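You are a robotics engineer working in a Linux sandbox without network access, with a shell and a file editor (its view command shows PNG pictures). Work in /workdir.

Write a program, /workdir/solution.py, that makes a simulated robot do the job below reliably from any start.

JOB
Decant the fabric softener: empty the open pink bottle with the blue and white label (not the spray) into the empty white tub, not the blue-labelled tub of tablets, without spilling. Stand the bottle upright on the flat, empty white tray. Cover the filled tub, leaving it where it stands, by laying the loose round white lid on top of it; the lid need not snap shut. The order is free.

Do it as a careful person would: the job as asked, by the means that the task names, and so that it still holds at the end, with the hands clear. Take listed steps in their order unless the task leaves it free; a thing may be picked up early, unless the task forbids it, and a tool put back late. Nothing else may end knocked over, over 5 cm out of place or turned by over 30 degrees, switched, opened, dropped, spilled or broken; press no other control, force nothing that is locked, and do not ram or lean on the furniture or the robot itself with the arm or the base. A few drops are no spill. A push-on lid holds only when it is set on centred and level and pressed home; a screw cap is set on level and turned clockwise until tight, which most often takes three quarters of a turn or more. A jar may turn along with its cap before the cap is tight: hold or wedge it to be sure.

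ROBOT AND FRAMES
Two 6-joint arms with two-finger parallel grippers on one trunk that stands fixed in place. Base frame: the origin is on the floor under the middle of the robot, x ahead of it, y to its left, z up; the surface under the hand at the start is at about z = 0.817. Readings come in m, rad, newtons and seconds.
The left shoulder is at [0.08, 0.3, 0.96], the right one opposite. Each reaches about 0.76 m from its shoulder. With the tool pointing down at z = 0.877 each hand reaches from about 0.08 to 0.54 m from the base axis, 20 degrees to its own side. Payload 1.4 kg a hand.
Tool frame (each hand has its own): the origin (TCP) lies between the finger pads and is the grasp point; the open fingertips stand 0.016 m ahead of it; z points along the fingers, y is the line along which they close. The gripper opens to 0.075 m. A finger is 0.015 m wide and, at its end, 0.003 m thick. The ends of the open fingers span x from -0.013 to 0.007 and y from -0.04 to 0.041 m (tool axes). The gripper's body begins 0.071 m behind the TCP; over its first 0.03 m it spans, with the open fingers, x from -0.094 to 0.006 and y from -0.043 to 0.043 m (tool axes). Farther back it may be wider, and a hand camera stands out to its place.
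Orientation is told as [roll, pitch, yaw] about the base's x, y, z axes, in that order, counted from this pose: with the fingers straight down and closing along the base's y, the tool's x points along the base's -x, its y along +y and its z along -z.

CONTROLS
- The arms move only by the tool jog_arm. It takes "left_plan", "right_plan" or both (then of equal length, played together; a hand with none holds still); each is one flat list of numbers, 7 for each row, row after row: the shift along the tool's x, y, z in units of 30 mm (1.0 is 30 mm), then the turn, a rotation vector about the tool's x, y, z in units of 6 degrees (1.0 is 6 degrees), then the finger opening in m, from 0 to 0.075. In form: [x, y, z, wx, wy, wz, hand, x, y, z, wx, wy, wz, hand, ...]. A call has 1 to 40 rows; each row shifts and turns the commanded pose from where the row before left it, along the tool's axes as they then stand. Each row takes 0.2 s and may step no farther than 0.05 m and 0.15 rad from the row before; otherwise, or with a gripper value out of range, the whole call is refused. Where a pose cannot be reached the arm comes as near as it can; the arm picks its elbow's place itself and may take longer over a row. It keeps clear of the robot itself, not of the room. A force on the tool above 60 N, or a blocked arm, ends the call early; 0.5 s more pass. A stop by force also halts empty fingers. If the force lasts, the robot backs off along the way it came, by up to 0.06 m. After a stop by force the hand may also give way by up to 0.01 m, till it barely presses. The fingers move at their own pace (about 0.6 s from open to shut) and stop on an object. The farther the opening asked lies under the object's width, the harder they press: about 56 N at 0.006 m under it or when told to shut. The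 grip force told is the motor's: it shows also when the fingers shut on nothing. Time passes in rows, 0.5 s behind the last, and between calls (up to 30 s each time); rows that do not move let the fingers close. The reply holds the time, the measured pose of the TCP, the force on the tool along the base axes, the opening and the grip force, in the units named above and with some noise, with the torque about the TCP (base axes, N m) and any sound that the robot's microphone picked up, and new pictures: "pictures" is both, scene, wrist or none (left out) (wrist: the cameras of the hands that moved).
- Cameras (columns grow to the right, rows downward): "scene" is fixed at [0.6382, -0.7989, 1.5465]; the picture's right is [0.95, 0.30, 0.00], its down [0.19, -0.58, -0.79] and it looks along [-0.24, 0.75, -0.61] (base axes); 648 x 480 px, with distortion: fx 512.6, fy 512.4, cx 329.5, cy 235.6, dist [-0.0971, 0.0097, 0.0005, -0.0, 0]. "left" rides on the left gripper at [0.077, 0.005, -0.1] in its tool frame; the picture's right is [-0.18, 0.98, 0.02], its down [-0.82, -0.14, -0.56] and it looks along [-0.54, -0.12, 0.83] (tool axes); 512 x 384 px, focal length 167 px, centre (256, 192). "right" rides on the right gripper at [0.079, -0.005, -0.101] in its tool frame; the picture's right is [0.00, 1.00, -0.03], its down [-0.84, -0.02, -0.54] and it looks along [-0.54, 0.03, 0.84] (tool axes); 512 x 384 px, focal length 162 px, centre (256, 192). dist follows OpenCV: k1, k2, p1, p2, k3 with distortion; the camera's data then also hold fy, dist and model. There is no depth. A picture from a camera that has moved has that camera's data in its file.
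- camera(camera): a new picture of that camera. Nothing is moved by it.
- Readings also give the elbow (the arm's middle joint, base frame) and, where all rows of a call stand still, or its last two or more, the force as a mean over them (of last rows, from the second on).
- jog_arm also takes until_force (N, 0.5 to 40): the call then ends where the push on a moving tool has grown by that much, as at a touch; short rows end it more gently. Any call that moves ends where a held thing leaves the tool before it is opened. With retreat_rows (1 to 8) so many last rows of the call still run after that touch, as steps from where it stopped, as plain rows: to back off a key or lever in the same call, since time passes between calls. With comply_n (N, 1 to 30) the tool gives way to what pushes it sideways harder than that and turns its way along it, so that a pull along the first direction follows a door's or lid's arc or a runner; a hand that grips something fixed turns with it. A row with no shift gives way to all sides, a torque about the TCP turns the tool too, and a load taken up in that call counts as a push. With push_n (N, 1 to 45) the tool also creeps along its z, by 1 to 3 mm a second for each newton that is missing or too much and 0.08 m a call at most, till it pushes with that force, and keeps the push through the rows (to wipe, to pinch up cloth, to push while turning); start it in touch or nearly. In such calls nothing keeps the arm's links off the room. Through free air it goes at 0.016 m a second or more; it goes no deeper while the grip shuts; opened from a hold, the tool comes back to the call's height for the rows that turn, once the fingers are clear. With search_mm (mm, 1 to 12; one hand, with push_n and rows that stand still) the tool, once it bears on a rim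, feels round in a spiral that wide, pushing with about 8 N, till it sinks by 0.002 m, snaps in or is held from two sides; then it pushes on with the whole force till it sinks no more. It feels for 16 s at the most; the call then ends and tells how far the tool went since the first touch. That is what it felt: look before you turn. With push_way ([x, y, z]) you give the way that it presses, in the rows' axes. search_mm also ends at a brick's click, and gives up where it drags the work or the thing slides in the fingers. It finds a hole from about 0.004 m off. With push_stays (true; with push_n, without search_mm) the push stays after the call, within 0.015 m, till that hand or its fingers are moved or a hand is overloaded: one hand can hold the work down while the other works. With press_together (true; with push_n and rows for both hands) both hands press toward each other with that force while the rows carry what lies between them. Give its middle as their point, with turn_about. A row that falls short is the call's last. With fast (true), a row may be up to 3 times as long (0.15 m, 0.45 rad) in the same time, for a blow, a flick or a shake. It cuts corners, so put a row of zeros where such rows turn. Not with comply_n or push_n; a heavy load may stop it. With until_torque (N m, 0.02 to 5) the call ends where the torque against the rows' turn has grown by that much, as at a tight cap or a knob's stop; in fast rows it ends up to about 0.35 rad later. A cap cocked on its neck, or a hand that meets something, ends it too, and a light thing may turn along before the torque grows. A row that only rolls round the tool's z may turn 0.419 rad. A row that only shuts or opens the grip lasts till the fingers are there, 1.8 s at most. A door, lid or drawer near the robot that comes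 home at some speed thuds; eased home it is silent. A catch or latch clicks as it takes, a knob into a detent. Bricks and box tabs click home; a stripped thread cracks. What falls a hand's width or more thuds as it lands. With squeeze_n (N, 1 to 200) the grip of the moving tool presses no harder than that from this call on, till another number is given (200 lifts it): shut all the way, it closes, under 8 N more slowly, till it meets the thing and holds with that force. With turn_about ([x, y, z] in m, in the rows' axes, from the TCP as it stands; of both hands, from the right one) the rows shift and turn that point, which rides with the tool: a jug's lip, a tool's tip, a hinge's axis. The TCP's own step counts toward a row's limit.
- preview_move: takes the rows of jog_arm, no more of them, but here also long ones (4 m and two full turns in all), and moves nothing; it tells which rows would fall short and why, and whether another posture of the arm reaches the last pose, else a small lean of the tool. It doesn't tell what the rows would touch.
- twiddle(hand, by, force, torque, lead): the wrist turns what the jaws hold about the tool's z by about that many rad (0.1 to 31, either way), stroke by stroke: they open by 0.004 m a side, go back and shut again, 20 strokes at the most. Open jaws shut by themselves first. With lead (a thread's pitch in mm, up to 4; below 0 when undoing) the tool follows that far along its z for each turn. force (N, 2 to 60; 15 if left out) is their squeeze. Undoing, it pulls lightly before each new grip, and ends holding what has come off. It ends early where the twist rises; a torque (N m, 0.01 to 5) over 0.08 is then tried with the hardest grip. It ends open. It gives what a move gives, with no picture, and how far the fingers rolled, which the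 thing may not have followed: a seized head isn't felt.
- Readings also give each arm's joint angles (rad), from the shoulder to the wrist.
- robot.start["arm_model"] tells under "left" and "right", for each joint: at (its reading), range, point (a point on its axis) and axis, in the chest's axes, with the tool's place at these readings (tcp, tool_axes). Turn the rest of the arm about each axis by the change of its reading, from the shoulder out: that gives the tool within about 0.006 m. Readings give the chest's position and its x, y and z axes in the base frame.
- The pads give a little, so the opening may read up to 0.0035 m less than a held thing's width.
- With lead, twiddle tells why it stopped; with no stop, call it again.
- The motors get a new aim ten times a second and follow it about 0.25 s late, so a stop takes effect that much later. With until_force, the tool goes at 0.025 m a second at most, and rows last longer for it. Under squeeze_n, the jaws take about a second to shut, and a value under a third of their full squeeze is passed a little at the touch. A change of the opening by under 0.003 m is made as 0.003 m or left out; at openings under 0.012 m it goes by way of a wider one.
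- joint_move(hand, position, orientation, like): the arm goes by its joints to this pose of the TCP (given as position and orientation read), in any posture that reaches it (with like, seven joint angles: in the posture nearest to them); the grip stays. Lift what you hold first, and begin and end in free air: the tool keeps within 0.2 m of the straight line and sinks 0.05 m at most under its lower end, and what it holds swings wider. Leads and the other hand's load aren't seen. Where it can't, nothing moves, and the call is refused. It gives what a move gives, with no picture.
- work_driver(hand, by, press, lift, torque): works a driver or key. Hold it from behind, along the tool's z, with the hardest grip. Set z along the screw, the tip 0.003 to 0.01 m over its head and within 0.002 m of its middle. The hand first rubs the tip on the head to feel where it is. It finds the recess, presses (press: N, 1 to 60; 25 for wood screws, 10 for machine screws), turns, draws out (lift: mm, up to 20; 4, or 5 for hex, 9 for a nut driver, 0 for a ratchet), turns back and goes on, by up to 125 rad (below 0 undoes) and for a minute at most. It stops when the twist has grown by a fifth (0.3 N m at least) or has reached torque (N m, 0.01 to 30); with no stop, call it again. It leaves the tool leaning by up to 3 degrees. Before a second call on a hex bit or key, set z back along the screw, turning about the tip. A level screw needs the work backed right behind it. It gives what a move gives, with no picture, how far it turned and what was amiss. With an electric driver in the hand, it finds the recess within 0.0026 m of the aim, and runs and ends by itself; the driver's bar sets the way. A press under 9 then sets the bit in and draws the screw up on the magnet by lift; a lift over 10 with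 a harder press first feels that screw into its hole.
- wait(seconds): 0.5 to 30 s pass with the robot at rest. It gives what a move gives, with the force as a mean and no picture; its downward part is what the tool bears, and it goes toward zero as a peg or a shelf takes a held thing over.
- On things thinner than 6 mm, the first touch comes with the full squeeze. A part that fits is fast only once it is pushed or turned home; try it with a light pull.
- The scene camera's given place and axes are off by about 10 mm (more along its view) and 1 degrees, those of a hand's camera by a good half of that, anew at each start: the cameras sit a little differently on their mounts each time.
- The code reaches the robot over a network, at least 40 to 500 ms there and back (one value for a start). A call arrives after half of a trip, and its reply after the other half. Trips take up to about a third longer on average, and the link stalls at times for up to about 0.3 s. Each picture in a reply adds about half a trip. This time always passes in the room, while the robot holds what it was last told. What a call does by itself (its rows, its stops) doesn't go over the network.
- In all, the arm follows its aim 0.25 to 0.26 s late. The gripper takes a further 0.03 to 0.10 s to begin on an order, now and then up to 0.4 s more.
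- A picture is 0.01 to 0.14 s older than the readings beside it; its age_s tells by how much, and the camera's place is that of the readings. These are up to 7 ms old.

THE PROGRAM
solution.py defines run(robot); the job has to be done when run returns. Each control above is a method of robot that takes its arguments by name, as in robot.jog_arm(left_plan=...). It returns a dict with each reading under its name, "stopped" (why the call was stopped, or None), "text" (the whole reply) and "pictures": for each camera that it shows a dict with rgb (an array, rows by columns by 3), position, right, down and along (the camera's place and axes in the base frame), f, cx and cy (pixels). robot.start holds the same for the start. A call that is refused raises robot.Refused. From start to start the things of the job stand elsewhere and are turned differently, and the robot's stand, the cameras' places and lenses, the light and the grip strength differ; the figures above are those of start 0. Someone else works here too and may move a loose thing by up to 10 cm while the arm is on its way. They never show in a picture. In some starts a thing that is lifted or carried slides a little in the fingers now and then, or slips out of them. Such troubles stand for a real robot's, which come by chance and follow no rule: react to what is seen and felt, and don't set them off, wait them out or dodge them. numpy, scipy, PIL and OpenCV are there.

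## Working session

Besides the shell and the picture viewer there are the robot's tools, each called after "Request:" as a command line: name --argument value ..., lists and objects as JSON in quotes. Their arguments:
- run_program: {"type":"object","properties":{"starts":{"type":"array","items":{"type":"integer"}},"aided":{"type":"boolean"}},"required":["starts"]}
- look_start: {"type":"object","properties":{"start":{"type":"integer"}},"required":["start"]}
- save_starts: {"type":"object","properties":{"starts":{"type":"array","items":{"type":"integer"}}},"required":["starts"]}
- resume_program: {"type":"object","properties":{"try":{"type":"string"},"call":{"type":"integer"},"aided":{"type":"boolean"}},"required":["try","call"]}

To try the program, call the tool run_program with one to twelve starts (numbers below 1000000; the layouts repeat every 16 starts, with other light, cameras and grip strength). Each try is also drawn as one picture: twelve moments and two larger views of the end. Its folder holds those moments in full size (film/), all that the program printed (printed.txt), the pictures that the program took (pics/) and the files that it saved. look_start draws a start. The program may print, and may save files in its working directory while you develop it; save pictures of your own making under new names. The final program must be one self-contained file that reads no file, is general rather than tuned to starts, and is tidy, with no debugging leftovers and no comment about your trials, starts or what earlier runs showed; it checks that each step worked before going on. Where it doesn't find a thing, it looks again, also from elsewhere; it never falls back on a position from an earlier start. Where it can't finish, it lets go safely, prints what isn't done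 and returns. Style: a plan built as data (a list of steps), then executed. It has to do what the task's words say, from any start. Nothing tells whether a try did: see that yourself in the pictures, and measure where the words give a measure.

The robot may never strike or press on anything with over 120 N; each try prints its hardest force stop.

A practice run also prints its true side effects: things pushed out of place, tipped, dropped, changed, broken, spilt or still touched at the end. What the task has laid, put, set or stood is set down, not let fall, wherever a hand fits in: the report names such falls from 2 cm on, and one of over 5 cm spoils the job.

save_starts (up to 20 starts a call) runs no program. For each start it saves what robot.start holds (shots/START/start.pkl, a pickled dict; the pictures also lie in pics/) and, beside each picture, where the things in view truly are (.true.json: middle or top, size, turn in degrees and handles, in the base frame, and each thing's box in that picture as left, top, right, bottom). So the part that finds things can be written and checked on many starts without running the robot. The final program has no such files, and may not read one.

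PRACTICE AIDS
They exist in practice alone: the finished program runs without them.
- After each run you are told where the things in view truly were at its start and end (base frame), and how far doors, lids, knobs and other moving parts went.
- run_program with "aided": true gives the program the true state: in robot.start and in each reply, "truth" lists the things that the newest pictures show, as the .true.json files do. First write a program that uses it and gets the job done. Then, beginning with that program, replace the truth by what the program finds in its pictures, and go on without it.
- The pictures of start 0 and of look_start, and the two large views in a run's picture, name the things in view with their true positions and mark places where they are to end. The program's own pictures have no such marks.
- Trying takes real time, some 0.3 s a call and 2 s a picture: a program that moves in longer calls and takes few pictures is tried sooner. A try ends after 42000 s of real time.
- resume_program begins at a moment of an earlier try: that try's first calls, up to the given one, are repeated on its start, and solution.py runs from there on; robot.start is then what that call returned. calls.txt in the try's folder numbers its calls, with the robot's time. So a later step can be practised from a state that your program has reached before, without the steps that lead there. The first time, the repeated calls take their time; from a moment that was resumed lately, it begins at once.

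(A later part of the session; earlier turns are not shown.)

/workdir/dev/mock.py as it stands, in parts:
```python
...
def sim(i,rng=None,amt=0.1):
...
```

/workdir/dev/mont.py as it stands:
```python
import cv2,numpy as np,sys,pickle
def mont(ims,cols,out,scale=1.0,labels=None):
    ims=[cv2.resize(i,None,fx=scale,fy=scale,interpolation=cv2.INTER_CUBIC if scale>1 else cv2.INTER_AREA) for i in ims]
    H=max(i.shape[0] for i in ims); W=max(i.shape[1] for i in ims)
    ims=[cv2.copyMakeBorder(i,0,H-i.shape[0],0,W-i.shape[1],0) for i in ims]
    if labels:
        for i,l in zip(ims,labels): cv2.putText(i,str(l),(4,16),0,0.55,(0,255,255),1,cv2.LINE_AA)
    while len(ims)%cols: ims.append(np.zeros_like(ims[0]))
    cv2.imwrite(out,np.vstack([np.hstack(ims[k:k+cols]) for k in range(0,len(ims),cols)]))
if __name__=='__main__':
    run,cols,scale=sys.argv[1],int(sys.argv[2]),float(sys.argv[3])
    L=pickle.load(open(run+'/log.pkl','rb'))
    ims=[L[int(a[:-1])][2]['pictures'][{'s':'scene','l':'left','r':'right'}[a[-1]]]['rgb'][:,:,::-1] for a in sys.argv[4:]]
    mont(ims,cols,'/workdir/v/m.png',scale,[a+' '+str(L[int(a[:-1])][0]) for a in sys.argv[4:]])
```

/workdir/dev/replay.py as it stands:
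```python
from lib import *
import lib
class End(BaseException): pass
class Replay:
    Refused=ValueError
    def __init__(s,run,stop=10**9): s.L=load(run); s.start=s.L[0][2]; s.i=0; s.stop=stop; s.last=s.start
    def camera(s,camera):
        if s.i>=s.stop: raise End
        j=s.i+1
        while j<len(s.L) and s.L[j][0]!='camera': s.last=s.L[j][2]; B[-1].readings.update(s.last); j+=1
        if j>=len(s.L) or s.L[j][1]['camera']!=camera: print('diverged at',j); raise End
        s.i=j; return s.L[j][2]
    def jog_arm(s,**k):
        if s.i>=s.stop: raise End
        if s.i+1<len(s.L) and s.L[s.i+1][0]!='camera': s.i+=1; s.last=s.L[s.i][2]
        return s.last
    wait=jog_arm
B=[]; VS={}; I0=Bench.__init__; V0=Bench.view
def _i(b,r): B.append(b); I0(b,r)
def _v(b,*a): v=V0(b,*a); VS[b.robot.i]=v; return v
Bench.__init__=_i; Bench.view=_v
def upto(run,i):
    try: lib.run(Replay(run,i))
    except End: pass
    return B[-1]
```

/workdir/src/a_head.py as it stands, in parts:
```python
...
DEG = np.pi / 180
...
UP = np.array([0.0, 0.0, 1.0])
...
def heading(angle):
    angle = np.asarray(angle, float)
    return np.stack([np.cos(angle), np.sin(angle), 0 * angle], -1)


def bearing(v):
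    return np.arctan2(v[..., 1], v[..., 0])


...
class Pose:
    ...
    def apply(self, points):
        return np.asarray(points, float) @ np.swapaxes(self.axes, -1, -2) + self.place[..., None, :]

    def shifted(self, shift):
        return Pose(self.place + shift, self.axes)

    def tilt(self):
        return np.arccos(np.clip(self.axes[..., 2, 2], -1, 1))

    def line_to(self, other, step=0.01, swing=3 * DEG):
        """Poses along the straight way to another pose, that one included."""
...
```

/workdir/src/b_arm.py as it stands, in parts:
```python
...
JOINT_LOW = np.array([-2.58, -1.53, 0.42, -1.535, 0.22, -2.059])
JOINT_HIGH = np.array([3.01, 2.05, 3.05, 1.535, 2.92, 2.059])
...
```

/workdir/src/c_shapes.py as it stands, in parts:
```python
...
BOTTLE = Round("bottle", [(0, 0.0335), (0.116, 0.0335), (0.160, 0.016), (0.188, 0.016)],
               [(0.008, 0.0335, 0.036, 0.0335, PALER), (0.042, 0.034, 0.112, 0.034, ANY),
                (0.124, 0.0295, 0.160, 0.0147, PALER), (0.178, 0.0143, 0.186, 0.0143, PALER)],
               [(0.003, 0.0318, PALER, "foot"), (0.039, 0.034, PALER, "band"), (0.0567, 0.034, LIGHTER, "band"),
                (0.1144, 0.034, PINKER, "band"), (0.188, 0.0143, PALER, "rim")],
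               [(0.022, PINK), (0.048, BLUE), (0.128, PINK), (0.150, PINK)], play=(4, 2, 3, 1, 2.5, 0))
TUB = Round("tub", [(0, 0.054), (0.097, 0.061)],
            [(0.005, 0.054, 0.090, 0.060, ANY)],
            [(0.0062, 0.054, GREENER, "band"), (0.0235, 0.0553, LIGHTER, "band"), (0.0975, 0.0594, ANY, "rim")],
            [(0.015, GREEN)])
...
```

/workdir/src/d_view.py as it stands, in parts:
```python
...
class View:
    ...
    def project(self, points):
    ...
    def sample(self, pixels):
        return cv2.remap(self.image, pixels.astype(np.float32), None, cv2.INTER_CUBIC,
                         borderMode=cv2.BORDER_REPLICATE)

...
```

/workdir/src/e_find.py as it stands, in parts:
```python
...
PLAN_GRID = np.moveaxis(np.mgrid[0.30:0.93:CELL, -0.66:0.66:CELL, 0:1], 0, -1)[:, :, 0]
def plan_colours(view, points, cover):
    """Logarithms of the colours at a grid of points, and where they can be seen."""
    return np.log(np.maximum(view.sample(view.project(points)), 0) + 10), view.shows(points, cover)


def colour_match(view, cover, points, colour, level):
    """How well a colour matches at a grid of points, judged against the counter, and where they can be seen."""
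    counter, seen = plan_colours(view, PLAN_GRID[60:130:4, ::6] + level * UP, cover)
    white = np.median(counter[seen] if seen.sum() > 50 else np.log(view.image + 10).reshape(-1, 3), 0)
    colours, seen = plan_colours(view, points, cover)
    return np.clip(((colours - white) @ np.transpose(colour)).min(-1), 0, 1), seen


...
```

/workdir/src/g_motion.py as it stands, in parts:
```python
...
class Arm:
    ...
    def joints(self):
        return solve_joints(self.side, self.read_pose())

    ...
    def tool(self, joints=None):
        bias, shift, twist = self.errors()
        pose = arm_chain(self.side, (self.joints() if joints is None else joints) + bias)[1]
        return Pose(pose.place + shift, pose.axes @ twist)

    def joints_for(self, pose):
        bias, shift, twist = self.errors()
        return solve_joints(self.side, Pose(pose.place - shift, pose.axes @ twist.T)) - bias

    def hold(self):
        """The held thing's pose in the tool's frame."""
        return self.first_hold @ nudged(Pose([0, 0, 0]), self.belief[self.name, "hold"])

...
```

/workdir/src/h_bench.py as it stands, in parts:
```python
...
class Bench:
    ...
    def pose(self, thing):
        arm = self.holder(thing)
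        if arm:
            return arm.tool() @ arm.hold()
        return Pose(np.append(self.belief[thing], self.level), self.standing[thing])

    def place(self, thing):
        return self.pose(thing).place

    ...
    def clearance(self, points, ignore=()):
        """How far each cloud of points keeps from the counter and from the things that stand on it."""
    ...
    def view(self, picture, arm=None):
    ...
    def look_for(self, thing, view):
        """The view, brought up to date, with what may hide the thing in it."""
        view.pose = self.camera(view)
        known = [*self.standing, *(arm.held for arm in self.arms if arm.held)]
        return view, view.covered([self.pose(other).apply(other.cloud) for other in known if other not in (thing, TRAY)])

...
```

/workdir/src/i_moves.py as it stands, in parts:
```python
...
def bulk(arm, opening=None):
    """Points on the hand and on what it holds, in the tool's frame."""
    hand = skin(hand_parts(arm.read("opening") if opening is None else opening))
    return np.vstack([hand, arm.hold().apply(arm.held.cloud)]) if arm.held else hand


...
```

View /workdir/runs/010_start13/film.png

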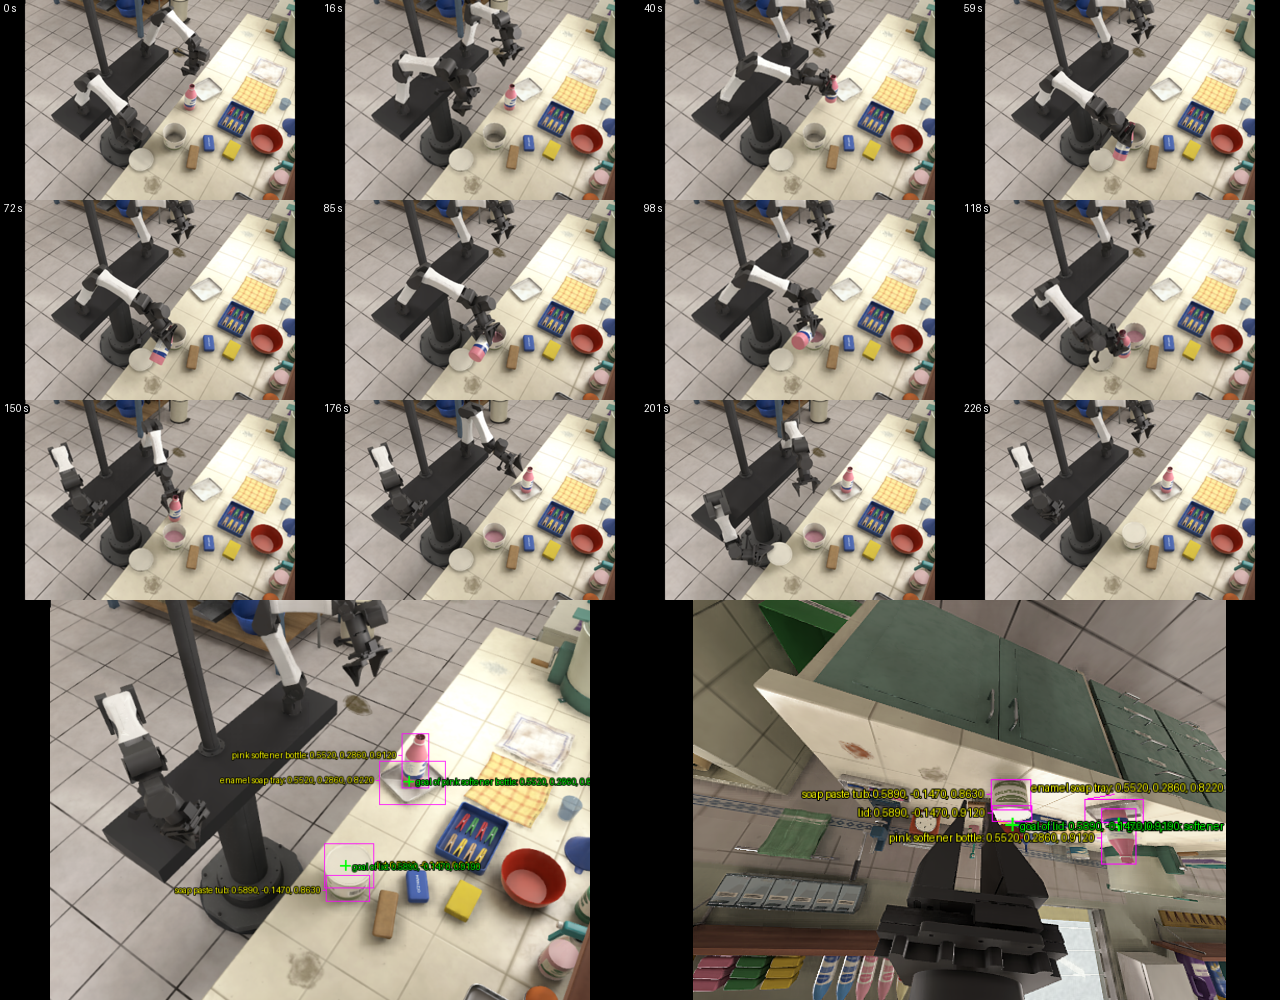

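```bash
cd /workdir && python3 dev/mont.py runs/010_start23 3 1.0 18l 20l 22l; cat runs/010_start13/printed.txt | head -20
```

```text
(no output)
```

View /workdir/v/m.png

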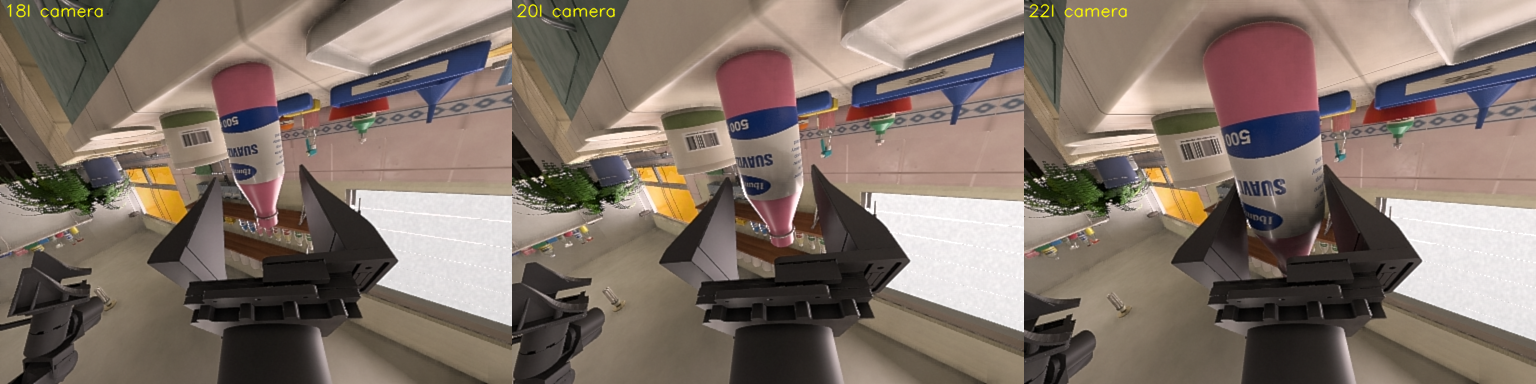

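```bash
cd /workdir/dev && cat > t12.py <<'E'
from replay import *
b=upto('010_start23',22); v=VS[22]; view,cover=b.look_for(BOTTLE,v); feet=b.place(BOTTLE)[None,None]
for toward in heading(bearing(view.pose.place - feet) + np.reshape([-0.4, 0.4], (2, 1, 1))):
    for h,c in BOTTLE.tints:
        p=feet+h*UP+toward*np.interp(h,BOTTLE.heights,BOTTLE.radii); print(h,view.sample(view.project(p)).ravel(),[x.ravel() for x in colour_match(view,cover,p,c,b.level)])
counter, seen = plan_colours(view, PLAN_GRID[60:130:4, ::6] + b.level * UP, cover); print(np.exp(np.median(counter[seen],0))-10)
E
python3 t12.py; python3 mock.py 5 10
```

```text
the bottle is not where it was
0.022 [145.28  75.57  82.72] [array([1.]), array([ True])]
0.048 [36.07 47.75 89.38] [array([1.]), array([ True])]
0.128 [72.31 48.78 51.16] [array([0.54]), array([ True])]
0.15 [44.97 38.64 35.25] [array([0.01]), array([ True])]
0.022 [129.51  66.36  73.67] [array([1.]), array([ True])]
0.048 [97.96 93.22 99.5 ] [array([0.46]), array([ True])]
0.128 [43.05 24.83 25.82] [array([0.75]), array([ True])]
0.15 [60.72 47.59 46.29] [array([0.22]), array([False])]
[197.87 174.49 157.11]
5 calls 72 rows 343 1s r:b p19 a-0 | tilt130 | the right hand has no free way | not done: stand the bottle on the tray
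10 calls 159 rows 812 1s r:b p19 a0 | tilt130 | l:b p19 a0 | r:l p10 a38
```

```bash
cd /workdir/dev && cat > t13.py <<'E'
from mock import *
T0=lib.travel
def tr(bench,arm,goal):
    try: return T0(bench,arm,goal)
    except Setback:
        start, points = arm.tool(), bulk(arm); print('start',start.place,arm.joints(),'goal',goal.place,arm.joints_for(goal),'tub',bench.place(TUB),bench.level)
        high = max(start.place[2], goal.place[2])
        routes = [[start, goal]] + [[start, *(end.shifted((high + rise - end.place[2]) * UP) for end in (start, goal)), goal] for rise in (0.0, 0.04, 0.08, 0.12, 0.16, 0.22)]
        for route, straight in product(routes, (False, True)):
            path = np.vstack([arm.joints_for(a.line_to(b)) if straight else np.linspace(arm.joints_for(a), arm.joints_for(b), 30) for a, b in zip(route, route[1:])])
            tools=arm.tool(path); print(straight,(tools @ arm.hold()).tilt().max()/DEG,np.minimum(path-JOINT_LOW,JOINT_HIGH-path).min(0),bench.clearance(tools.apply(points)).min())
        raise SystemExit
lib.travel=tr
sim(5)
E
python3 t13.py
```

```text
start [ 0.59 -0.34  0.98] [-0.34  0.65  1.33  0.48  0.44 -0.82] goal [0.57 0.21 0.98] [ 0.78  1.11  0.62  0.17  1.57 -0.  ] tub [ 0.59 -0.22  0.82] 0.821
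False 10.001255047889936 [2.23 0.94 0.2  1.06 0.22 1.24] -0.04252379049754776
True 0.7469820492490544 [2.23 0.94 0.2  1.11 0.24 1.28] -0.029129367393980782
False 10.001255047889936 [2.23 0.94 0.2  1.06 0.22 1.24] -0.04251042490885364
True 0.7607867051381946 [2.23 0.94 0.2  1.06 0.22 1.24] -0.02906347300683601
False 10.001255047889936 [ 2.23  0.83 -0.2   0.91  0.22  1.24] -0.003813896704403602
True 0.7607867051381946 [ 2.23  0.81 -0.2   0.91  0.22  1.24] 0.010904634773310135
False 10.001255047889936 [ 2.23  0.9  -0.32  0.74  0.22  1.24] 0.03260678814368519
True 0.7607867051381946 [ 2.23  0.82 -0.32  0.74  0.22  1.24] 0.03223650963982727
False 10.001255047889936 [ 2.23  0.94 -0.46  0.53  0.22  1.24] 0.03285606044395621
True 0.7607867051381946 [ 2.23  0.82 -0.46  0.53  0.22  1.24] 0.03216249430807998
False 10.001255047889936 [ 2.23  0.94 -0.63  0.15  0.22  1.24] 0.03285606044395621
True 0.7607867051386736 [ 2.23  0.82 -0.63  0.15  0.22  1.24] 0.03214129288205318
False 10.001255047889936 [ 2.23  0.94 -0.93 -0.26  0.22  1.24] 0.03285606044395621
True 0.7607867051386736 [ 2.23  0.82 -0.93 -0.26  0.22  1.24] 0.03214129288205318
```

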